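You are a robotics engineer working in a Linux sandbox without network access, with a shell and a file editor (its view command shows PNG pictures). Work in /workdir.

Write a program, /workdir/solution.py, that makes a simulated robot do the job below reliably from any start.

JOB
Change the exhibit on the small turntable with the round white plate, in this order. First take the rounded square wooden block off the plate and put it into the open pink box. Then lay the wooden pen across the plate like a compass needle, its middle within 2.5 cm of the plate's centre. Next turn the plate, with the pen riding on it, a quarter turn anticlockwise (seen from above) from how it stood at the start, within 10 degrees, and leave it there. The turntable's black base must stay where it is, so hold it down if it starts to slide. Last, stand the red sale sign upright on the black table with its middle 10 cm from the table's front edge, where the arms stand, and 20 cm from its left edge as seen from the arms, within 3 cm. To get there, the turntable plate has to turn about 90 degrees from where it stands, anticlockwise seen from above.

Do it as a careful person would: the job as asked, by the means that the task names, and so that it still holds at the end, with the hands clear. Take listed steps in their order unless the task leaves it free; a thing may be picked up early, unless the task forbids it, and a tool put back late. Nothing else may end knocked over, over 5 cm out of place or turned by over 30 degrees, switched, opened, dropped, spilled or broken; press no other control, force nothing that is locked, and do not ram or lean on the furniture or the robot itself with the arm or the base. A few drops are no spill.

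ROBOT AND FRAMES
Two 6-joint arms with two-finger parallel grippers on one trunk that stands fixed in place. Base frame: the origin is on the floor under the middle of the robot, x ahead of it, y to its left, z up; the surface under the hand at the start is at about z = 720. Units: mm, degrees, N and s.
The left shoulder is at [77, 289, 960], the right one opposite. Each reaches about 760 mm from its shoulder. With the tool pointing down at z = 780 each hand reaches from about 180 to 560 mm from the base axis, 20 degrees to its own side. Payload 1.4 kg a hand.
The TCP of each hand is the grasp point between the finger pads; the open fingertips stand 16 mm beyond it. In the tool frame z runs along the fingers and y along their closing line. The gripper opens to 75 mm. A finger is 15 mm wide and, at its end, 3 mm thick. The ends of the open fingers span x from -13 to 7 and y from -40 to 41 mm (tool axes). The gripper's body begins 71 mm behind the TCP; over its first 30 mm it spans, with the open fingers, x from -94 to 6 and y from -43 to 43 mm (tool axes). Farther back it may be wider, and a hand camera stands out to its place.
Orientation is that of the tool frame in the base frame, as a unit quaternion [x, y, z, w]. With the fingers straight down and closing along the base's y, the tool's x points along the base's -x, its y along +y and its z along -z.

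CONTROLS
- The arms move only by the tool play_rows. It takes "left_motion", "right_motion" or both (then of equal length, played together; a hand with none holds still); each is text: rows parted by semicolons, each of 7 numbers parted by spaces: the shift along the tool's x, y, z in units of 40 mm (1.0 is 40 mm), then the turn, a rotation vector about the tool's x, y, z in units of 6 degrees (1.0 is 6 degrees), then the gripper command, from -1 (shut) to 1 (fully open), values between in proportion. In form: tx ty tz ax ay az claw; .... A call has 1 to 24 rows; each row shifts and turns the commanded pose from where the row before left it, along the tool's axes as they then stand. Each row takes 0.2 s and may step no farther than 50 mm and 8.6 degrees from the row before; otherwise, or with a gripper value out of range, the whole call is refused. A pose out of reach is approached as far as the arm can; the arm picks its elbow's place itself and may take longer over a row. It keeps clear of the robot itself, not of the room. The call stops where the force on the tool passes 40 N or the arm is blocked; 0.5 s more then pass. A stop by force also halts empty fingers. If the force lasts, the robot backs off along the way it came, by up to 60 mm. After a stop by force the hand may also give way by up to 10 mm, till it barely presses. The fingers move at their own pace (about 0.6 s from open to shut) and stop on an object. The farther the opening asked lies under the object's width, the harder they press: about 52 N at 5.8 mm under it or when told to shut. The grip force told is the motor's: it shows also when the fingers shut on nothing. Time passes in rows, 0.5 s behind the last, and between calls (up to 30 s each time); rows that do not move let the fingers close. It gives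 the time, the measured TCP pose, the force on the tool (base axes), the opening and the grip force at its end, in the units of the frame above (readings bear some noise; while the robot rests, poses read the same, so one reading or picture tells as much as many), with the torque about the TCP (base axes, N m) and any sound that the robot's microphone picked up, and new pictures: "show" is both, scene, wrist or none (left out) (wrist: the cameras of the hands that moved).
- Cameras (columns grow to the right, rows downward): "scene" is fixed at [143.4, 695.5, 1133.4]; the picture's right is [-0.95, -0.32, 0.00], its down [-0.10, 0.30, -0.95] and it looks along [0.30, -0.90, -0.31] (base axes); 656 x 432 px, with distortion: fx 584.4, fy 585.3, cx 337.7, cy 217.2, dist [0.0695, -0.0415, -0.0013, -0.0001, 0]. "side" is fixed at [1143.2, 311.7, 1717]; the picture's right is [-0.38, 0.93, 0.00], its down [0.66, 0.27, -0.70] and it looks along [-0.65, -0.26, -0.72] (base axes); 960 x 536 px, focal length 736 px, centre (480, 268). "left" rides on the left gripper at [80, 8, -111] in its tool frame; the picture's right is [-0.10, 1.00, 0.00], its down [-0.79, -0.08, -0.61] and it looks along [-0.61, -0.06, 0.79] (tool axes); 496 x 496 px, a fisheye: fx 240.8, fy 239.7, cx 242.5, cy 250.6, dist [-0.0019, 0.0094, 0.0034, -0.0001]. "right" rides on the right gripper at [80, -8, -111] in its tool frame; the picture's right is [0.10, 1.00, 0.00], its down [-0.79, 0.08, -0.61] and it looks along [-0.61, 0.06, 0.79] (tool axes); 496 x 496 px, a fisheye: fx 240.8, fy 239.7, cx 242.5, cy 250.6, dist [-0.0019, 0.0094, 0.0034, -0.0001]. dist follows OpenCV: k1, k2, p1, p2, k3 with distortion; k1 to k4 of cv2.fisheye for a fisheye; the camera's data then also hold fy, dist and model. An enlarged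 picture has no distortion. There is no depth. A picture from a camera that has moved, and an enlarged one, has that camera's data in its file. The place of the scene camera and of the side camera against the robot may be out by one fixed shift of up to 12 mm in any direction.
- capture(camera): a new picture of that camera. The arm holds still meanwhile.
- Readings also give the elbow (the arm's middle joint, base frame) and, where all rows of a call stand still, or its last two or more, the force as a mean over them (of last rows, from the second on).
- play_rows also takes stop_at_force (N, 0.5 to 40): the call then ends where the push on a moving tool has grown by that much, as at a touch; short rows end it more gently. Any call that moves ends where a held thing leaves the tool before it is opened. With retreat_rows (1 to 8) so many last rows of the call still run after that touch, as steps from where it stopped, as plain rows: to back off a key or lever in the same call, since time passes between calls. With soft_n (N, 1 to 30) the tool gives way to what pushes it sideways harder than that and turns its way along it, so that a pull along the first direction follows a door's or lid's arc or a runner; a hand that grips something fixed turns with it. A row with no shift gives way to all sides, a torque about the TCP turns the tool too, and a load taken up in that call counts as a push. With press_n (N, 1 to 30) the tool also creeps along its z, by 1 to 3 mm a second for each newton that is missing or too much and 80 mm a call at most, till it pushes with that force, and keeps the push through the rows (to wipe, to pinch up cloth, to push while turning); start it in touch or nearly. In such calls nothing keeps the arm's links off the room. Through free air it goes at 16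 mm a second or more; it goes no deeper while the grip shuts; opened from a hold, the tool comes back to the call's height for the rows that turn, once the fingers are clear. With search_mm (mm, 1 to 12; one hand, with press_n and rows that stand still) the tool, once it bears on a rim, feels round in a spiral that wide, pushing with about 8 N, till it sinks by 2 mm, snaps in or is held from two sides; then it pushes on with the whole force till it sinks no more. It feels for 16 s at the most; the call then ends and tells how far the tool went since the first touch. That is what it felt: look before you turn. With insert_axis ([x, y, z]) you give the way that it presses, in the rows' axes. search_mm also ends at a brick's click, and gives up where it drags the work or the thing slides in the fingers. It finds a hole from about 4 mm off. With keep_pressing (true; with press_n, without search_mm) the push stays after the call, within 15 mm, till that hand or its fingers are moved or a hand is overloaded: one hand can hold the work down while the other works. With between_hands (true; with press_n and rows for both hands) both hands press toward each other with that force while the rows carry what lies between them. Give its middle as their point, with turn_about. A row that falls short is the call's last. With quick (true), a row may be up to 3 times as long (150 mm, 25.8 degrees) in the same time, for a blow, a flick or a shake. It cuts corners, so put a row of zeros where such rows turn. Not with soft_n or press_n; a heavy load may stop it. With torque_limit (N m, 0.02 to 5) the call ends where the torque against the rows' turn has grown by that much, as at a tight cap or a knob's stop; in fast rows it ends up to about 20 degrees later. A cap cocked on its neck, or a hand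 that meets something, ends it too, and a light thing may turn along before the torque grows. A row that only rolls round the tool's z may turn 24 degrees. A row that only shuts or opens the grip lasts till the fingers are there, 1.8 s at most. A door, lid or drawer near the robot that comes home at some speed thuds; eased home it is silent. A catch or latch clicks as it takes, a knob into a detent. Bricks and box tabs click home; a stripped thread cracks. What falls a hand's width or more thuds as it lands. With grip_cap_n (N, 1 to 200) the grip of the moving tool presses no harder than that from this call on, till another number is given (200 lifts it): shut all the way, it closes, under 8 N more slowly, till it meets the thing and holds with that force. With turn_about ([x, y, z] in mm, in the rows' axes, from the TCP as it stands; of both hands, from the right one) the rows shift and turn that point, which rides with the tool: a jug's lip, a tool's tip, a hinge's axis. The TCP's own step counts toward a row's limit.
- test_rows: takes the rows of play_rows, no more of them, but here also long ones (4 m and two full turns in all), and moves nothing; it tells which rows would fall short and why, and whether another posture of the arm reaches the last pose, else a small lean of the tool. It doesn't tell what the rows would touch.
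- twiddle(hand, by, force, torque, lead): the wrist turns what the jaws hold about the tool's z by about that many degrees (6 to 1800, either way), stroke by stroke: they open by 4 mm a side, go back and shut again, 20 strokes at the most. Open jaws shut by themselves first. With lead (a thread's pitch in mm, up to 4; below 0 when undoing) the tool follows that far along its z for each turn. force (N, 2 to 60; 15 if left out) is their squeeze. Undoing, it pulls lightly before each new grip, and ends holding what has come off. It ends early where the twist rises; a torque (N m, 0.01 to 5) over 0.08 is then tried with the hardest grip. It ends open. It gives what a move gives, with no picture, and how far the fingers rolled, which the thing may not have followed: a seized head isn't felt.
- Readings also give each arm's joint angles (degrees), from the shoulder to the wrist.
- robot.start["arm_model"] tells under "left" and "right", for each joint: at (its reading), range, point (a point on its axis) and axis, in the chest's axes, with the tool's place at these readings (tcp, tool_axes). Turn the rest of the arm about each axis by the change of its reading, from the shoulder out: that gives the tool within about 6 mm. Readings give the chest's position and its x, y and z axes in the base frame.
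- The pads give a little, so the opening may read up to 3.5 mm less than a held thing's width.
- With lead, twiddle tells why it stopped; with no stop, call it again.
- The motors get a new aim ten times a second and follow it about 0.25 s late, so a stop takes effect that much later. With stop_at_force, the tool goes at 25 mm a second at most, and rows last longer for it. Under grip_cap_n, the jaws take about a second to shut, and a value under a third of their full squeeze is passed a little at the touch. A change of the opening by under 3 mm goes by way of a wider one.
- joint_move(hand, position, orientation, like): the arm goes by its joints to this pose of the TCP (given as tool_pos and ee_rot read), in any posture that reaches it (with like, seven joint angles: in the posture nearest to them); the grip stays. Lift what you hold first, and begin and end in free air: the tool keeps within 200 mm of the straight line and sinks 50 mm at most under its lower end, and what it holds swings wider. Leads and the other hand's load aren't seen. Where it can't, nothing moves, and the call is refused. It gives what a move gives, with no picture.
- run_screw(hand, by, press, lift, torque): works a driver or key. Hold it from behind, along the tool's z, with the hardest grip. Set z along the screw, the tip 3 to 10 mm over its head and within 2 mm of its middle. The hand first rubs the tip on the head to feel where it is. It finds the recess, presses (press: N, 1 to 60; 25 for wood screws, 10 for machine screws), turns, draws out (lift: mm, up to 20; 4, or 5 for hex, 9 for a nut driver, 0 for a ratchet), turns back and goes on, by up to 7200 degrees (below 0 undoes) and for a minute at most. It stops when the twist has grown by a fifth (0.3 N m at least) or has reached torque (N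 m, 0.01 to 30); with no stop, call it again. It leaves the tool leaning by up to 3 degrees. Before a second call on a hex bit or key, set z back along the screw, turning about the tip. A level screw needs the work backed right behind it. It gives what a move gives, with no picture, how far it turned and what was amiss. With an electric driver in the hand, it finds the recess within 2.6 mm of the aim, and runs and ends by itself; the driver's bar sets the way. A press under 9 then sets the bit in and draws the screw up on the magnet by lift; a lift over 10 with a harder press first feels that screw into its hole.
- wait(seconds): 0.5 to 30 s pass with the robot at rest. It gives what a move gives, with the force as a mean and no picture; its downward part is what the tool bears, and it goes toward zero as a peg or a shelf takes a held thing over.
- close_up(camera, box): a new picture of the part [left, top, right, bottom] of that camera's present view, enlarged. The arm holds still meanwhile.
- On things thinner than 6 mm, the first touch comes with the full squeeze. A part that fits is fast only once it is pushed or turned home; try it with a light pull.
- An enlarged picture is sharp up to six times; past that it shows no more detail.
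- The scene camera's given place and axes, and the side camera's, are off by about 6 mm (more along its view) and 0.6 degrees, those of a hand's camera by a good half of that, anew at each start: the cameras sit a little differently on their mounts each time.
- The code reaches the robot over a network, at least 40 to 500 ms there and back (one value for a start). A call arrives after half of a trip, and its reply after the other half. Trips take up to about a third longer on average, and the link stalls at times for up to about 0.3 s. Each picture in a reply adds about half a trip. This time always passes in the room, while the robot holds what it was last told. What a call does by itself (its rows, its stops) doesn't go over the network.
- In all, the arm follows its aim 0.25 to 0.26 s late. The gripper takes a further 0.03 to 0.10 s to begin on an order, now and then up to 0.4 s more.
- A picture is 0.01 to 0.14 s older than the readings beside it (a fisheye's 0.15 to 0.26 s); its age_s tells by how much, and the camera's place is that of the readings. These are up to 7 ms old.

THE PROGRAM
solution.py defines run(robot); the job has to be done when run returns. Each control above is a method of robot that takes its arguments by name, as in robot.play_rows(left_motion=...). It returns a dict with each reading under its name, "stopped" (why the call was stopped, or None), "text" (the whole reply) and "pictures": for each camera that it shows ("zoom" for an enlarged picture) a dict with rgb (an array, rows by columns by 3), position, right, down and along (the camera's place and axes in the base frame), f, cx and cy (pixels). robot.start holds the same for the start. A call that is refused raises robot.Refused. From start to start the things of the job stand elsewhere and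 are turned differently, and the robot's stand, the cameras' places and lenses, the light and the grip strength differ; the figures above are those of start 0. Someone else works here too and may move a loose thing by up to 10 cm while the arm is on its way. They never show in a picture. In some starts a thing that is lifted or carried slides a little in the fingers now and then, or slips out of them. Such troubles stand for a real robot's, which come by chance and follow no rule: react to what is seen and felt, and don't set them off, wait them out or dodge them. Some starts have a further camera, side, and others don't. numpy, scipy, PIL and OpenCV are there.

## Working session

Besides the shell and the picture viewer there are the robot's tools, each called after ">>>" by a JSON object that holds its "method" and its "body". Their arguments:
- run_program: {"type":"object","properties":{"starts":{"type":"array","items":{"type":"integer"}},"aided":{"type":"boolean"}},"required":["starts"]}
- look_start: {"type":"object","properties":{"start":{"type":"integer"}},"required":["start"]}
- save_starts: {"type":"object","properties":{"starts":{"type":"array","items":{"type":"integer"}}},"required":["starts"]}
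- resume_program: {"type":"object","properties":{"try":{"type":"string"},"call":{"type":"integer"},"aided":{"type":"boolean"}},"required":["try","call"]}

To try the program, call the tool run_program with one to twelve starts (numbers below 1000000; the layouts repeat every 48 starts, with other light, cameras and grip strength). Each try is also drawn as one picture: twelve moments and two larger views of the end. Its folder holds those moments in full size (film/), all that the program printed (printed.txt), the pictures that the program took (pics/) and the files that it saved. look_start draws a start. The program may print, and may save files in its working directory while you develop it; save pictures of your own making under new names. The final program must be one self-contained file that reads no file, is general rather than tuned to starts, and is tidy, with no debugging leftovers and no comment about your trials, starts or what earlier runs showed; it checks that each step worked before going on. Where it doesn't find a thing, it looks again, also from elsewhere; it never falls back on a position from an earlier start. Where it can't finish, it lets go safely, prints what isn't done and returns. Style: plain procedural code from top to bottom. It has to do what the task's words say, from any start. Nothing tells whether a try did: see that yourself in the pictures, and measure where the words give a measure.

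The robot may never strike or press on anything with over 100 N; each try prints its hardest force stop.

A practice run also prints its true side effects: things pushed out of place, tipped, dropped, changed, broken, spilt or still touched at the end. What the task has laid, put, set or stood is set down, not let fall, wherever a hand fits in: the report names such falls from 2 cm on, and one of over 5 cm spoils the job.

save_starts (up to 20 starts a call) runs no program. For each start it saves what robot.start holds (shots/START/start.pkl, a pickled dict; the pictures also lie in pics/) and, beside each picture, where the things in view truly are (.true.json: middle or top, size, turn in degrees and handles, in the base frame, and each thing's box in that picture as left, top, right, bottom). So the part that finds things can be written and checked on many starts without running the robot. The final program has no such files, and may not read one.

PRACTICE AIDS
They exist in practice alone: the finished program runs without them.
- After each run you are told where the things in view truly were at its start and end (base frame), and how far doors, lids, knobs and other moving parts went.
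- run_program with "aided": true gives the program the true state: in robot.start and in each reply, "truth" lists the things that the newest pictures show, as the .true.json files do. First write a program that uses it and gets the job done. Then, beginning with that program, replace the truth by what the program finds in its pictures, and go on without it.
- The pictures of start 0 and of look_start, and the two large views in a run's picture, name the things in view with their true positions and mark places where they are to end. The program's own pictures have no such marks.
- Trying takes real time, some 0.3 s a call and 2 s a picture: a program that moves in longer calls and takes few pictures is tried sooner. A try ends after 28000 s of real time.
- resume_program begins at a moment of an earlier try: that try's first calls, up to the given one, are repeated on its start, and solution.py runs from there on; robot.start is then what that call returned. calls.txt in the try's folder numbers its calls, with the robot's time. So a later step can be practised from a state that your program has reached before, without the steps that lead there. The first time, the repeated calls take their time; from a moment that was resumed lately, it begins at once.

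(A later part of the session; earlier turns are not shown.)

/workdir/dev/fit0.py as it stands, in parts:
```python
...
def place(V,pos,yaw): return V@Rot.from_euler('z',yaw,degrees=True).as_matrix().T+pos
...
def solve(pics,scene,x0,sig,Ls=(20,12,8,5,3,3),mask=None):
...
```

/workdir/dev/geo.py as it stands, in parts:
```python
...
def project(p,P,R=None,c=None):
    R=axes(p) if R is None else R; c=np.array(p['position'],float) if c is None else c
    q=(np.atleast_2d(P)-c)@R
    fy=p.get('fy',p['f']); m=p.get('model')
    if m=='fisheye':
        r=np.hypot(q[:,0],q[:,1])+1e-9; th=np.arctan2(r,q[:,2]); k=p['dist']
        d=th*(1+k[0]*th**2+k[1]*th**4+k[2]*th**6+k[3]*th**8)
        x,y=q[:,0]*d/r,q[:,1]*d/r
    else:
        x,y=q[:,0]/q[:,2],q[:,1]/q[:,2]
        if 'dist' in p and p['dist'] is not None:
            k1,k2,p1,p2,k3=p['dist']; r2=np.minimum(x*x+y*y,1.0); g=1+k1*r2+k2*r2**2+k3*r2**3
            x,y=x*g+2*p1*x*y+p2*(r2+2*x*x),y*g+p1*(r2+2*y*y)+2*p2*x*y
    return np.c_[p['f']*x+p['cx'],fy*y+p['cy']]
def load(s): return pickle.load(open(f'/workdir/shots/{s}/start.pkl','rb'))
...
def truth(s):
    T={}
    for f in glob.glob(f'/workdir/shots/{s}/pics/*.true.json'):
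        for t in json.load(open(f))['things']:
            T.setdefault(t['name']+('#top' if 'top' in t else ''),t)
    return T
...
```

```bash
mkdir -p /workdir/src; cd /workdir/src; cat > a_head.py <<'E'
"""Change the exhibit on the turntable.

The block goes into the box, the pen onto the plate, the plate is turned a quarter turn and the sign is stood at its
place.  Everything is found with the hand cameras: the known outline of a thing is fitted to the picture, and the same
fit tells how far the hand truly leans and sags, which its readings don't.  Units are mm and degrees; a pose is a
4 x 4 matrix.
"""
from types import SimpleNamespace

import cv2
import numpy as np
from scipy.ndimage import gaussian_filter1d, map_coordinates
from scipy.spatial import cKDTree
from scipy.spatial.transform import Rotation

TABLE_Z = 720.0
PLATE_Z = 762.0
PLATE_RADIUS = 95.5
BOX_FLOOR_Z = 724.0
UP = np.array([0.0, 0.0, 1.0])


class Trouble(Exception):
    """A step can't be finished."""


# ---------------------------------------------------------------- poses

def frame(place=(0, 0, 0), yaw=0.0, pitch=0.0, roll=0.0):
    pose = np.eye(4)
    pose[:3, :3] = Rotation.from_euler("ZYX", [yaw, pitch, roll], degrees=True).as_matrix()
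    pose[:3, 3] = place
    return pose


def twist(step):
    """The pose made of a shift and a rotation vector."""
    pose = np.eye(4)
    pose[:3, :3] = cv2.Rodrigues(np.radians(np.array(step[3:], float)))[0]
    pose[:3, 3] = step[:3]
    return pose


def untwist(pose):
    return np.r_[pose[:3, 3], Rotation.from_matrix(pose[:3, :3]).as_rotvec(degrees=True)]


def nudged(pose, step):
    """The pose shifted along, and turned in its place about, the base's axes."""
    moved = twist(step) @ pose
    moved[:3, 3] = pose[:3, 3] + step[:3]
    return moved


def shifted(pose, shift):
    return nudged(pose, np.r_[shift, 0, 0, 0])


def inverse(pose):
    return np.linalg.inv(pose)


def carried(pose, points):
    return np.asarray(points, float) @ pose[:3, :3].T + pose[:3, 3]


def unit(vectors):
    return vectors / (np.linalg.norm(vectors, axis=-1, keepdims=True) + 1e-9)


def heading(vector):
    return np.degrees(np.arctan2(vector[1], vector[0]))


def toward(angle):
    return np.array([np.cos(np.radians(angle)), np.sin(np.radians(angle)), 0.0])


def wrapped(angle, period=360.0):
    return (angle + period / 2) % period - period / 2


def yaw_of(pose):
    return heading(pose[:3, 0])


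def tilt_of(pose):
    return np.degrees(np.arccos(np.clip(pose[2, 2], -1, 1)))


def apart(one, other):
    """The distance between two poses, seen from above."""
    return np.linalg.norm(one[:2, 3] - other[:2, 3])


# ---------------------------------------------------------------- shapes

def circle(radius, count=48):
    return radius * np.array([toward(a)[:2] for a in np.arange(count) * 360 / count])


def rounded(length, width, radius):
    return np.vstack([circle(radius, 24) + [i * (length / 2 - radius), j * (width / 2 - radius)]
                      for i in (-1, 1) for j in (-1, 1)])


def at_height(points, z):
    return np.c_[points, np.full(len(points), float(z))]


def lattice(xs, ys, zs):
    return np.array([(x, y, z) for x in xs for y in ys for z in zs], float)


def round_bar(sections):
    return np.vstack([np.c_[np.full(16, x), circle(radius, 16) + [0, 10.5]] for x, radius in sections])


# A thing's frame has its origin in the middle of its foot and x along its length.  "parts" are convex and make up the
# outline in the pictures; "inside" and "outside" are points that show its colour and points that don't.
PLATE = SimpleNamespace(
    name="plate", colour="pale", symmetry=10, enough=0.6,
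    parts=[at_height(circle(PLATE_RADIUS), 0)],
    inside=at_height(np.vstack([circle(84, 24), circle(60, 12)]), 0), outside=at_height(circle(108, 32), 0))
BOX = SimpleNamespace(
    name="box", colour="pale", symmetry=180, enough=0.6,
    parts=[lattice((-93, 93), (-53, 53), [52])],
    inside=lattice((-80, -40, 0, 40, 80), (-41, 0, 41), [52]),
    outside=np.vstack([lattice((-80, -40, 0, 40, 80), (-64, 64), [52]), lattice((-104, 104), (-40, 0, 40), [52])]))
BLOCK = SimpleNamespace(
    name="block", colour="wood", symmetry=180, enough=0.6,
    parts=[np.vstack([at_height(rounded(62, 62, 17.5), 0), at_height(rounded(62, 62, 17.5), 16),
                      at_height(rounded(58, 58, 15.5), 18)]),
           lattice((-18, 18), (-3.5, 3.5), (18, 39))],
    inside=lattice((-20, 0, 20), (-20, 0, 20), [12]), outside=at_height(circle(50, 16), 12))
PEN = SimpleNamespace(
    name="pen", colour="wood", symmetry=360, enough=0.55,
    parts=[round_bar([(-79, 10.5), (60, 10.5), (86, 3)]), round_bar([(-92, 6), (-79, 6)]),
           lattice((-13, 33), (-3.5, 3.5), (19, 41))],
    inside=lattice(range(-70, 71, 14), (-4, 4), [14]),
    outside=np.vstack([lattice(range(-70, 71, 28), (-30, 30), [14]), lattice((-104, -114, 102, 112), (-4, 4), [14])]))
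SIGN = SimpleNamespace(
    name="sign", colour="red", symmetry=180, enough=0.55,
    parts=[lattice((-50, 50), (-3, 3), (95, 170))],
    inside=np.vstack([lattice((-42, -21, 0, 21, 42), [0], (103, 162)), lattice((-44, 44), [0], (122, 142))]),
    outside=np.vstack([lattice((-40, -20, 0, 20, 40), [0], (83, 182)), lattice((-62, 62), [0], (105, 132, 160))]))
# The table's frame is its front left corner, with x pointing away from the arms.
TABLE = SimpleNamespace(
    name="table", colour="table", symmetry=0, enough=0.5,
    parts=[lattice((0, 260), (-330, 0), [0])],
    inside=np.vstack([lattice([12], range(-15, -320, -20), [0]), lattice(range(15, 250, 20), [-12], [0])]),
    outside=np.vstack([lattice([-12], range(-15, -320, -20), [0]), lattice(range(15, 250, 20), [12], [0])]))
E
cat > b_see.py <<'E'


# ---------------------------------------------------------------- pictures

def finger_points(gap, side):
    """The corners of a finger in the tool frame."""
    inner = gap / 2
    return np.array([(6, inner, 16), (-8, inner + 3, 16), (6, inner + 25, -55), (6, inner, -55),
                     (-50, inner + 10, -27), (-94, inner, -45), (-94, inner + 15, -58)]) * [1, side, 1]


def new_view(picture, tool, gap, level):
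    """A picture of a hand's camera.  level is the hand's true height, roll and pitch less those that it reads."""
    camera = np.eye(4)
    camera[:3] = np.array([picture[key] for key in ("right", "down", "along", "position")], float).T
    red, green, blue = np.moveaxis(cv2.GaussianBlur(picture["rgb"].astype(np.float32), (0, 0), 0.7), 2, 0)
    lowest, highest = np.minimum(np.minimum(red, green), blue), np.maximum(np.maximum(red, green), blue)
    colours = {
        "pale": np.maximum(2 * lowest - highest, 0) / 150,
        "wood": np.clip(np.minimum((red - blue) / 2, 1.5 * (green - blue) + 8), 0, np.maximum(3 * (red - green) + 20, 0)) / 25,
        "red": np.maximum(red - 1.4 * green - 0.2 * blue, 0) / 60,
        "pink": np.minimum(red - green, 3 * (blue - green) + 20) / 30,
        "table": np.clip(0.5 - (green - red - 4) / (green + red + 20) * 12, 0, 1),
        "grey": green / 100,
    }
    view = SimpleNamespace(picture=picture, tool=tool, mount=inverse(tool) @ camera, colours=colours,
                           level=np.array(level, float), doubt=np.diag([5.0, 3.0, 3.0]) ** 2)
    view.free = np.zeros(red.shape, np.uint8)
    view.free[3:-3, 3:-3] = 1
    if picture.get("model") == "fisheye":
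        rows, columns = np.indices(red.shape)
        view.free[np.hypot(columns - picture["cx"], rows - picture["cy"]) > 1.05 * picture["f"]] = 0
    hand = [finger_points(gap, 1), finger_points(gap, -1), lattice((6, -94), (-70, 70), (-58, -100))]
    for corners in hand:
        spots = pixels(view, inverse(view.mount), lattice_hull(corners))
        hull = cv2.convexHull(np.clip(spots, -5000, 5000).astype(np.int32))
        cv2.fillConvexPoly(view.free, hull, 0)
        cv2.polylines(view.free, [hull], True, 0, int(picture["f"] / 16))
    return view


def lattice_hull(corners):
    return np.vstack([corners, ((corners[:, None] + corners) / 2).reshape(-1, 3)])


def true_tool(view, level=None):
    height, roll, pitch = view.level if level is None else level
    return nudged(view.tool, np.array([0, 0, height, roll, pitch, 0]))


def to_camera(view, level=None):
    return inverse(true_tool(view, level) @ view.mount)


def pixels(view, seen_as, points):
    """Where points lie in the picture; seen_as takes them into the camera's frame."""
    picture = view.picture
    x, y, z = np.moveaxis(carried(seen_as, points), -1, 0)
    if picture.get("model") == "fisheye":
        off_axis = np.hypot(x, y) + 1e-9
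        angle = np.arctan2(off_axis, z)
        scale = angle * np.polyval(np.r_[picture["dist"][::-1], 1], np.minimum(angle, 1.5) ** 2) / off_axis
    else:
        scale = 1 / np.maximum(z, 1e-3)
    return np.stack([picture["f"] * x * scale + picture["cx"],
                     picture.get("fy", picture["f"]) * y * scale + picture["cy"]], axis=-1)


def sampled(image, spots, order=1):
    return map_coordinates(image, [spots[..., 1], spots[..., 0]], order=order, mode="nearest")


def in_sight(view, spots):
    return sampled(view.free, spots, order=0) > 0


def outline(parts, eye):
    """Points round the outline of convex parts as seen from the eye, and the outline's direction at each."""
    along = unit(parts[0].mean(axis=0) - eye)
    side = unit(np.cross(along, (0.31, 0.93, 0.17)))
    axes = np.array([side, np.cross(along, side)]).T

    def flat(points):
        return (1000 * (points - eye) @ axes / np.maximum((points - eye) @ along, 1)[:, None]).astype(np.float32)

    hulls = [part[cv2.convexHull(flat(part), returnPoints=False)[:, 0]] for part in parts]
    points, directions = [], []
    for hull in hulls:
        edges = np.roll(hull, -1, axis=0) - hull
        lengths = np.linalg.norm(edges, axis=1)
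        ends = np.cumsum(lengths)
        marks = np.arange(1.5, ends[-1], max(3.0, ends[-1] / 150))
        edge = np.searchsorted(ends, marks)
        round_it = hull[edge] + edges[edge] * (1 - (ends[edge] - marks) / lengths[edge])[:, None]
        others = [flat(other) for other in hulls if other is not hull]
        bare = [all(cv2.pointPolygonTest(other, (float(u), float(v)), True) < -4 for other in others)
                for u, v in flat(round_it)]
        points.append(round_it[bare])
        directions.append(unit(edges[edge])[bare])
    return np.vstack(points), np.vstack(directions)


def edges_near(view, thing, seen_as, reach):
    """For the outline's points that are in sight: the outward normal in the picture, the nearest place within reach
    where the thing's colour ends, and by how much it drops there."""
    points, directions = outline(thing.parts, inverse(seen_as)[:3, 3])
    spots = pixels(view, seen_as, points)
    tangents = unit(pixels(view, seen_as, points + directions) - spots)
    normals = np.c_[tangents[:, 1], -tangents[:, 0]]
    real = np.ones(len(points), bool) if thing is not TABLE else np.abs(points[:, :2]).min(axis=1) < 0.1
    usable = real & in_sight(view, spots)
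    points, spots, normals = points[usable], spots[usable], normals[usable]
    steps = np.arange(-reach - 3, reach + 3.1, 0.5)
    profiles = sampled(view.colours[thing.colour], spots[:, None] + normals[:, None] * steps[:, None])
    drops = -8 * gaussian_filter1d(profiles, 1.5, axis=1, order=1)
    best = 6 + np.argmax((np.minimum(drops, 0.6 + 0.2 * drops) / (1 + (steps / reach) ** 2))[:, 6:-6], axis=1)
    before, peak, after = (drops[np.arange(len(best)), best + i] for i in (-1, 0, 1))
    offsets = steps[best] + 0.25 * np.clip((before - after) / np.minimum(before - 2 * peak + after, -1e-6), -2, 2)
    return SimpleNamespace(points=points, normals=normals, offsets=offsets, spots=spots + normals * offsets[:, None],
                           drops=peak, share=usable.sum() / max(real.sum(), 1))


def fit(view, thing, pose, freedom, reaches=(14, 10, 7, 5, 3, 3)):
    """Fit a thing's outline to the picture, together with the hand's level.  freedom is how far the thing may be from
    the pose along and about its own axes."""
    prior = np.zeros((9, 9))
    prior[:6, :6] = np.diag(1 / (np.array(freedom, float) + 1e-3) ** 2)
    prior[6:, 6:] = np.linalg.inv(view.doubt)
    zoom = np.sqrt(view.picture["f"] / 240)

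    def seen_as(change):
        return to_camera(view, view.level + change[6:]) @ pose @ twist(change[:6])

    change, firmness = np.zeros(9), prior
    for reach in np.round(np.array(reaches) * zoom):
        edges = edges_near(view, thing, seen_as(change), reach)
        clear = edges.drops > 0.2
        if clear.sum() < 8:
            break

        def misses(trial):
            return ((pixels(view, seen_as(trial), edges.points) - edges.spots) * edges.normals).sum(axis=1)[clear]

        miss = misses(change)
        slopes = np.array([misses(change + 0.01 * axis) - miss for axis in np.eye(9)]).T / 0.01
        step = np.zeros(9)
        for tolerance in reach * np.array([1.0, 0.6, 0.4, 0.3]):
            weights = 1 / (1 + ((miss + slopes @ step) / tolerance) ** 2) ** 2 / (2.0 * zoom) ** 2
            firmness = slopes.T @ (slopes * weights[:, None]) + prior
            step = -np.linalg.solve(firmness, slopes.T @ (weights * miss) + prior @ change)
        change = change + step
    edges = edges_near(view, thing, seen_as(change), np.round(4 * zoom))
    matches = np.clip(edges.drops / 0.3, 0, 1) * np.exp(-(edges.offsets / (2 * zoom)) ** 2)
    quality = matches.sum() / max(len(matches), 20) * min(1, edges.share / 0.4) - 0.005 * change @ prior @ change
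    if thing is BOX and len(matches):
        pink = sampled(view.colours["pink"], edges.spots[:, None] + edges.normals[:, None] * np.arange(5)[:, None])
        quality *= min(1, 2 * np.mean(pink.max(axis=1) > 0.5))
    return SimpleNamespace(pose=pose @ twist(change[:6]), level=view.level + change[6:], quality=quality,
                           doubt=np.linalg.inv(firmness)[6:, 6:], share=edges.share)


def likely_poses(view, thing, heights, count=3):
    """The upright poses on a coarse grid where the picture looks most like the thing."""
    image = np.clip(view.colours[thing.colour], 0, 1)
    seen_as = to_camera(view)
    xs, ys = np.arange(120.0, 880, 7), np.arange(-640.0, 640, 7)
    places = np.stack(np.meshgrid(xs, ys, [0.0], indexing="ij"), axis=-1)[:, :, 0]
    places[..., 2] = heights(places)
    if thing in (BLOCK, PEN, SIGN, BOX):
        spots = pixels(view, seen_as, places + thing.inside.mean(axis=0))
        coloured = (sampled(image, spots) > 0.4) & in_sight(view, spots)
        places = places[cv2.dilate(coloured.astype(np.uint8), np.ones((9, 9), np.uint8)) > 0]
    places = places.reshape(-1, 3)
    yaws = np.arange(0, min(thing.symmetry, 180), 10) if thing.symmetry else np.arange(-9, 10, 3)
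    scores = np.zeros((len(places), len(yaws)))
    for column, yaw in enumerate(yaws):
        for points, sign in ((thing.inside, 1), (thing.outside, -1)):
            spots = pixels(view, seen_as, places[:, None] + carried(frame(yaw=yaw), points))
            free = in_sight(view, spots)
            unseen = 0.25 * (~free).sum(axis=1)
            scores[:, column] += sign * ((sampled(image, spots, 0) * free).sum(axis=1) + 0.5 * unseen) / (free.sum(axis=1) + unseen)
    poses = []
    while len(poses) < count and len(places) and scores.max() > 0.25:
        row, column = np.unravel_index(np.argmax(scores), scores.shape)
        poses.append(frame(places[row], yaws[column]))
        scores[np.linalg.norm(places - places[row], axis=1) < 30] = 0
    return poses
E
cat > /workdir/dev/t_see.py <<'E'
import sys,time; sys.path.insert(0,'/workdir/dev')
import geo, pickle
exec(open('/workdir/src/a_head.py').read()+open('/workdir/src/b_see.py').read())
np.set_printoptions(precision=1,suppress=True,linewidth=200)
def tool_of(r,h):
    T=np.eye(4); T[:3,:3]=Rotation.from_quat(r[h+'_ee_rot']).as_matrix(); T[:3,3]=r[h+'_tool_pos']; return T
def paint(im,view,thing,f,col=(0,255,0)):
    s=to_camera(view,f.level)@f.pose; P,_=outline(thing.parts,inverse(s)[:3,3])
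    for u in pixels(view,s,P): cv2.circle(im,tuple(int(round(float(a))) for a in np.clip(u,-9,2000)),0,col,-1)
if __name__=='__main__':
  for s in map(int,sys.argv[1:]):
    d=geo.load(s); T=geo.truth(s); pc=np.array(T['show turntable top#top']['top'])
    for h in('left','right'):
        t0=time.time()
        v=new_view(d['pictures'][h],tool_of(d,h),75,[0,0,0]); out=[]
        tru={'plate':(pc,0),'table':(pc+[-220,420,0],0),'box':(T['gift box']['centre'],T['gift box']['yaw']),'pen':(T['wooden pen']['centre'],0),'block':(T['wooden soap bar']['centre'],90)}
        for th,z in((PLATE,762),(TABLE,720),(BOX,720),(PEN,720),(BLOCK,762)):
            if (th is TABLE or th is PEN) and h=='right' or th is BOX and h=='left': continue
            C=likely_poses(v,th,lambda p:z)
            if th is PEN: C=C+[c@frame(yaw=180) for c in C]
            F=[fit(v,th,c,[20,20,0,0,0,0 if th is PLATE else 12]) for c in C]
            if not F: out.append(th.name+' none'); continue
            F.sort(key=lambda f:-f.quality); f=F[0]
            other=[g.quality for g in F if apart(g.pose,f.pose)>25 or (th is PEN and abs(wrapped(yaw_of(g.pose)-yaw_of(f.pose)))>90)]
            if f.quality>th.enough: v.level,v.doubt=f.level,f.doubt
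            e=f.pose[:2,3]-tru[th.name][0][:2]
            out.append('%s q%.2f/%.2f s%.1f e%4.0f%4.0f y%3.0f'%(th.name,f.quality,max(other+[0]),f.share,*e,wrapped(yaw_of(f.pose)-tru[th.name][1],{'block':90,'box':180}.get(th.name,360))))
        print(s,h[0],' | '.join(out),v.level,'%.1fs'%(time.time()-t0))
E
cd /workdir/dev; python3 t_see.py 0 1 2 3 8 9 20 21
```

```text
0 l plate q0.99/0.54 s0.7 e   1  -2 y  0 | table q0.80/0.43 s1.0 e  -2  -9 y  1 | pen q0.97/0.92 s1.0 e   1  -4 y  1 | block q0.75/0.02 s0.5 e   5  -2 y -5 [0.5 1.  1.1] 1.1s
0 r plate q0.96/0.28 s0.9 e   1   0 y -0 | box q0.95/0.68 s1.0 e  -5  11 y -1 | block q0.75/0.28 s1.0 e   3   5 y -7 [-6.2 -0.9  1.1] 0.6s
1 l plate q0.99/0.71 s0.7 e  -5  -3 y -0 | table q0.79/0.38 s1.0 e   5  -1 y -1 | pen q0.91/0.76 s0.6 e   4  -5 y -1 | block q0.64/0.16 s0.8 e  -1  -5 y -1 [-0.8  3.2 -1.2] 1.1s
1 r plate q0.99/0.28 s0.8 e   2  -5 y -0 | box q0.96/0.57 s1.0 e  -6   7 y -1 | block q0.90/0.39 s0.5 e   6  -2 y -1 [-5.1  0.9 -0.4] 0.8s
2 l plate q0.83/0.36 s0.8 e  -3  -7 y  0 | table q0.83/0.00 s1.0 e -10 -10 y  1 | pen q0.98/0.94 s1.0 e  -5 -10 y  1 | block q0.75/0.26 s0.5 e   2  -9 y-13 [-2.   1.8  2.5] 1.2s
2 r plate q0.91/0.28 s0.8 e  -8   4 y  0 | box q0.88/0.00 s1.0 e  -4  14 y  1 | block q0.89/0.29 s0.5 e  -4  11 y  0 [-7.3 -1.   1.8] 0.7s
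3 l plate q0.89/0.45 s0.7 e  -2   4 y  0 | table q0.80/0.00 s1.0 e  -1   7 y -0 | pen q0.94/0.90 s1.0 e  -0   0 y -0 | block q0.53/0.22 s0.3 e  -2   4 y 17 [-4.   0.3  0.8] 1.1s
3 r plate q0.95/0.33 s0.8 e -11   1 y  0 | box q0.93/0.00 s1.0 e   0  12 y  2 | block q0.93/0.45 s0.5 e  -6   9 y  2 [-12.3   1.9   1.6] 0.8s
8 l plate q0.99/0.37 s0.7 e  -1  14 y -0 | table q0.96/0.71 s1.0 e -18   6 y  2 | pen q0.99/0.95 s1.0 e  -4  10 y  3 | block q0.50/0.21 s0.7 e -50 -48 y 41 [-3.2 -0.5  0.6] 1.0s
8 r plate q0.78/0.39 s0.7 e  -1   3 y  0 | box q0.92/0.15 s0.8 e  -8  11 y -1 | block q0.89/0.45 s0.5 e   3   9 y -0 [-4.1  0.3  0.3] 0.8s
9 l plate q0.97/0.38 s0.8 e   4  10 y  0 | table q0.91/0.44 s1.0 e -23 -11 y  4 | pen q0.98/0.93 s1.0 e  -3   3 y  4 | block q0.93/0.15 s0.5 e  10   7 y  4 [ 2.   0.6 -0.9] 1.0s
9 r plate q0.88/0.28 s0.7 e -10   4 y -0 | box q0.96/0.72 s1.0 e -13  18 y -1 | block q0.33/0.29 s1.0 e -88 110 y-44 [-3.6 -1.2  2.9] 0.7s
20 l plate q0.84/0.39 s0.5 e  -3   0 y -0 | table q0.81/0.59 s1.0 e   6   1 y -1 | pen q0.97/0.83 s0.7 e   3  -4 y -2 | block q0.88/0.17 s0.5 e   0  -3 y  2 [0.1 1.7 1.5] 1.0s
20 r plate q0.83/0.42 s0.8 e  -2   2 y -0 | box q0.89/0.59 s0.8 e -14   8 y -2 | block q0.88/0.36 s0.4 e  -0   6 y -8 [-4.3 -4.   2. ] 0.6s
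21 l plate q0.98/0.68 s0.7 e  -6  -0 y -0 | table q0.73/0.61 s1.0 e  -0   3 y -0 | pen q0.98/0.94 s1.0 e   1  -2 y -1 | block q0.77/0.66 s1.0 e  -2  -5 y  2 [-0.7  3.6  2.2] 1.2s
21 r plate q0.99/0.31 s0.7 e   4  -9 y  0 | box q0.94/0.74 s0.7 e  -6   4 y -1 | block q0.77/0.40 s1.0 e   9  -1 y -6 [0.7 1.8 1.5] 0.7s
```

```bash
cd /workdir; ls -la . src dev runs; cat src/a_head.py
```

```text
.:
total 40
drwxr-xr-x  8 agent agent 4096 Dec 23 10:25 .
drwxr-xr-x 22 root  root  4096 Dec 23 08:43 ..
drwxr-xr-x  2 agent agent 4096 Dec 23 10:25 dev
drwxr-xr-x  2 agent agent 4096 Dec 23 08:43 pics
drwxr-xr-x 10 agent agent 4096 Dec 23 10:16 runs
drwxr-xr-x 62 agent agent 4096 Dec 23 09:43 shots
-rw-r--r--  1 agent agent 4647 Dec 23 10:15 solution.py
drwxr-xr-x  2 agent agent 4096 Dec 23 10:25 src
drwxr-xr-x  3 agent agent 4096 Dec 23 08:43 start0

dev:
total 20676
drwxr-xr-x 2 agent agent    4096 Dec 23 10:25 .
drwxr-xr-x 8 agent agent    4096 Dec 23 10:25 ..
-rw-r--r-- 1 agent agent     999 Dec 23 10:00 dims.py
-rw-r--r-- 1 agent agent    3340 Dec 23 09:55 exp2.py
-rw-r--r-- 1 agent agent     364 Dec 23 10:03 exp3.py
-rw-r--r-- 1 agent agent    2933 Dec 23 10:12 exp4.py
-rw-r--r-- 1 agent agent    1345 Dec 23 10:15 exp5.py
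-rw-r--r-- 1 agent agent    4754 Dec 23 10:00 fit0.py
-rw-r--r-- 1 agent agent     770 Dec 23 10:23 fr.py
-rw-r--r-- 1 agent agent    2720 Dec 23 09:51 geo.py
-rw-r--r-- 1 agent agent    2110 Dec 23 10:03 herr.py
-rw-r--r-- 1 agent agent    1653 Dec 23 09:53 kin.py
-rw-r--r-- 1 agent agent    1098 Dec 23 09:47 lib0.py
-rw-r--r-- 1 agent agent    3302 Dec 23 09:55 lib1.py
-rw-r--r-- 1 agent agent 4411250 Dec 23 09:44 m_left.png
-rw-r--r-- 1 agent agent 4281729 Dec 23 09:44 m_right.png
-rw-r--r-- 1 agent agent 4942905 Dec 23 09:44 m_scene.png
-rw-r--r-- 1 agent agent 4941280 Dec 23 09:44 m_side.png
-rw-r--r-- 1 agent agent     461 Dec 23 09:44 mont.py
-rw-r--r-- 1 agent agent 2499524 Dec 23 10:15 o.png
-rw-r--r-- 1 agent agent     788 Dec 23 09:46 ov.py
-rw-r--r-- 1 agent agent     821 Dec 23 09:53 reach.py
-rw-r--r-- 1 agent agent     940 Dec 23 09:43 summ.py
-rw-r--r-- 1 agent agent    2003 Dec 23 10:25 t_see.py
-rw-r--r-- 1 agent agent     417 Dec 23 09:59 tile.py

runs:
total 40
drwxr-xr-x 10 agent agent 4096 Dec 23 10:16 .
drwxr-xr-x  8 agent agent 4096 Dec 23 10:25 ..
drwxr-xr-x  4 agent agent 4096 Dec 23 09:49 004_start0
drwxr-xr-x  4 agent agent 4096 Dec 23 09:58 005_start0
drwxr-xr-x  4 agent agent 4096 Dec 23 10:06 006_start0
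drwxr-xr-x  4 agent agent 4096 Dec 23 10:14 007_start31
drwxr-xr-x  4 agent agent 4096 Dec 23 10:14 007_start44
drwxr-xr-x  4 agent agent 4096 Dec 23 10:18 008_start0
drwxr-xr-x  4 agent agent 4096 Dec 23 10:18 008_start3
drwxr-xr-x  4 agent agent 4096 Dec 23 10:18 008_start31

src:
total 28
drwxr-xr-x 2 agent agent 4096 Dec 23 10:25 .
drwxr-xr-x 8 agent agent 4096 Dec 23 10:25 ..
-rw-r--r-- 1 agent agent 5518 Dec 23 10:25 a_head.py
-rw-r--r-- 1 agent agent 9852 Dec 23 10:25 b_see.py
"""Change the exhibit on the turntable.

The block goes into the box, the pen onto the plate, the plate is turned a quarter turn and the sign is stood at its
place.  Everything is found with the hand cameras: the known outline of a thing is fitted to the picture, and the same
fit tells how far the hand truly leans and sags, which its readings don't.  Units are mm and degrees; a pose is a
4 x 4 matrix.
"""
from types import SimpleNamespace

import cv2
import numpy as np
from scipy.ndimage import gaussian_filter1d, map_coordinates
from scipy.spatial import cKDTree
from scipy.spatial.transform import Rotation

TABLE_Z = 720.0
PLATE_Z = 762.0
PLATE_RADIUS = 95.5
BOX_FLOOR_Z = 724.0
UP = np.array([0.0, 0.0, 1.0])


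class Trouble(Exception):
    """A step can't be finished."""


# ---------------------------------------------------------------- poses

def frame(place=(0, 0, 0), yaw=0.0, pitch=0.0, roll=0.0):
    pose = np.eye(4)
    pose[:3, :3] = Rotation.from_euler("ZYX", [yaw, pitch, roll], degrees=True).as_matrix()
    pose[:3, 3] = place
    return pose


def twist(step):
    """The pose made of a shift and a rotation vector."""
    pose = np.eye(4)
    pose[:3, :3] = cv2.Rodrigues(np.radians(np.array(step[3:], float)))[0]
    pose[:3, 3] = step[:3]
    return pose


def untwist(pose):
    return np.r_[pose[:3, 3], Rotation.from_matrix(pose[:3, :3]).as_rotvec(degrees=True)]


def nudged(pose, step):
    """The pose shifted along, and turned in its place about, the base's axes."""
    moved = twist(step) @ pose
    moved[:3, 3] = pose[:3, 3] + step[:3]
    return moved


def shifted(pose, shift):
    return nudged(pose, np.r_[shift, 0, 0, 0])


def inverse(pose):
    return np.linalg.inv(pose)


def carried(pose, points):
    return np.asarray(points, float) @ pose[:3, :3].T + pose[:3, 3]


def unit(vectors):
    return vectors / (np.linalg.norm(vectors, axis=-1, keepdims=True) + 1e-9)


def heading(vector):
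    return np.degrees(np.arctan2(vector[1], vector[0]))


def toward(angle):
    return np.array([np.cos(np.radians(angle)), np.sin(np.radians(angle)), 0.0])


def wrapped(angle, period=360.0):
    return (angle + period / 2) % period - period / 2


def yaw_of(pose):
    return heading(pose[:3, 0])


def tilt_of(pose):
    return np.degrees(np.arccos(np.clip(pose[2, 2], -1, 1)))


def apart(one, other):
    """The distance between two poses, seen from above."""
    return np.linalg.norm(one[:2, 3] - other[:2, 3])


# ---------------------------------------------------------------- shapes

def circle(radius, count=48):
    return radius * np.array([toward(a)[:2] for a in np.arange(count) * 360 / count])


def rounded(length, width, radius):
    return np.vstack([circle(radius, 24) + [i * (length / 2 - radius), j * (width / 2 - radius)]
                      for i in (-1, 1) for j in (-1, 1)])


def at_height(points, z):
    return np.c_[points, np.full(len(points), float(z))]


def lattice(xs, ys, zs):
    return np.array([(x, y, z) for x in xs for y in ys for z in zs], float)


def round_bar(sections):
    return np.vstack([np.c_[np.full(16, x), circle(radius, 16) + [0, 10.5]] for x, radius in sections])


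# A thing's frame has its origin in the middle of its foot and x along its length.  "parts" are convex and make up the
# outline in the pictures; "inside" and "outside" are points that show its colour and points that don't.
PLATE = SimpleNamespace(
    name="plate", colour="pale", symmetry=10, enough=0.6,
    parts=[at_height(circle(PLATE_RADIUS), 0)],
    inside=at_height(np.vstack([circle(84, 24), circle(60, 12)]), 0), outside=at_height(circle(108, 32), 0))
BOX = SimpleNamespace(
    name="box", colour="pale", symmetry=180, enough=0.6,
    parts=[lattice((-93, 93), (-53, 53), [52])],
    inside=lattice((-80, -40, 0, 40, 80), (-41, 0, 41), [52]),
    outside=np.vstack([lattice((-80, -40, 0, 40, 80), (-64, 64), [52]), lattice((-104, 104), (-40, 0, 40), [52])]))
BLOCK = SimpleNamespace(
    name="block", colour="wood", symmetry=180, enough=0.6,
    parts=[np.vstack([at_height(rounded(62, 62, 17.5), 0), at_height(rounded(62, 62, 17.5), 16),
                      at_height(rounded(58, 58, 15.5), 18)]),
           lattice((-18, 18), (-3.5, 3.5), (18, 39))],
    inside=lattice((-20, 0, 20), (-20, 0, 20), [12]), outside=at_height(circle(50, 16), 12))
PEN = SimpleNamespace(
    name="pen", colour="wood", symmetry=360, enough=0.55,
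    parts=[round_bar([(-79, 10.5), (60, 10.5), (86, 3)]), round_bar([(-92, 6), (-79, 6)]),
           lattice((-13, 33), (-3.5, 3.5), (19, 41))],
    inside=lattice(range(-70, 71, 14), (-4, 4), [14]),
    outside=np.vstack([lattice(range(-70, 71, 28), (-30, 30), [14]), lattice((-104, -114, 102, 112), (-4, 4), [14])]))
SIGN = SimpleNamespace(
    name="sign", colour="red", symmetry=180, enough=0.55,
    parts=[lattice((-50, 50), (-3, 3), (95, 170))],
    inside=np.vstack([lattice((-42, -21, 0, 21, 42), [0], (103, 162)), lattice((-44, 44), [0], (122, 142))]),
    outside=np.vstack([lattice((-40, -20, 0, 20, 40), [0], (83, 182)), lattice((-62, 62), [0], (105, 132, 160))]))
# The table's frame is its front left corner, with x pointing away from the arms.
TABLE = SimpleNamespace(
    name="table", colour="table", symmetry=0, enough=0.5,
    parts=[lattice((0, 260), (-330, 0), [0])],
    inside=np.vstack([lattice([12], range(-15, -320, -20), [0]), lattice(range(15, 250, 20), [-12], [0])]),
    outside=np.vstack([lattice([-12], range(-15, -320, -20), [0]), lattice(range(15, 250, 20), [12], [0])]))
```

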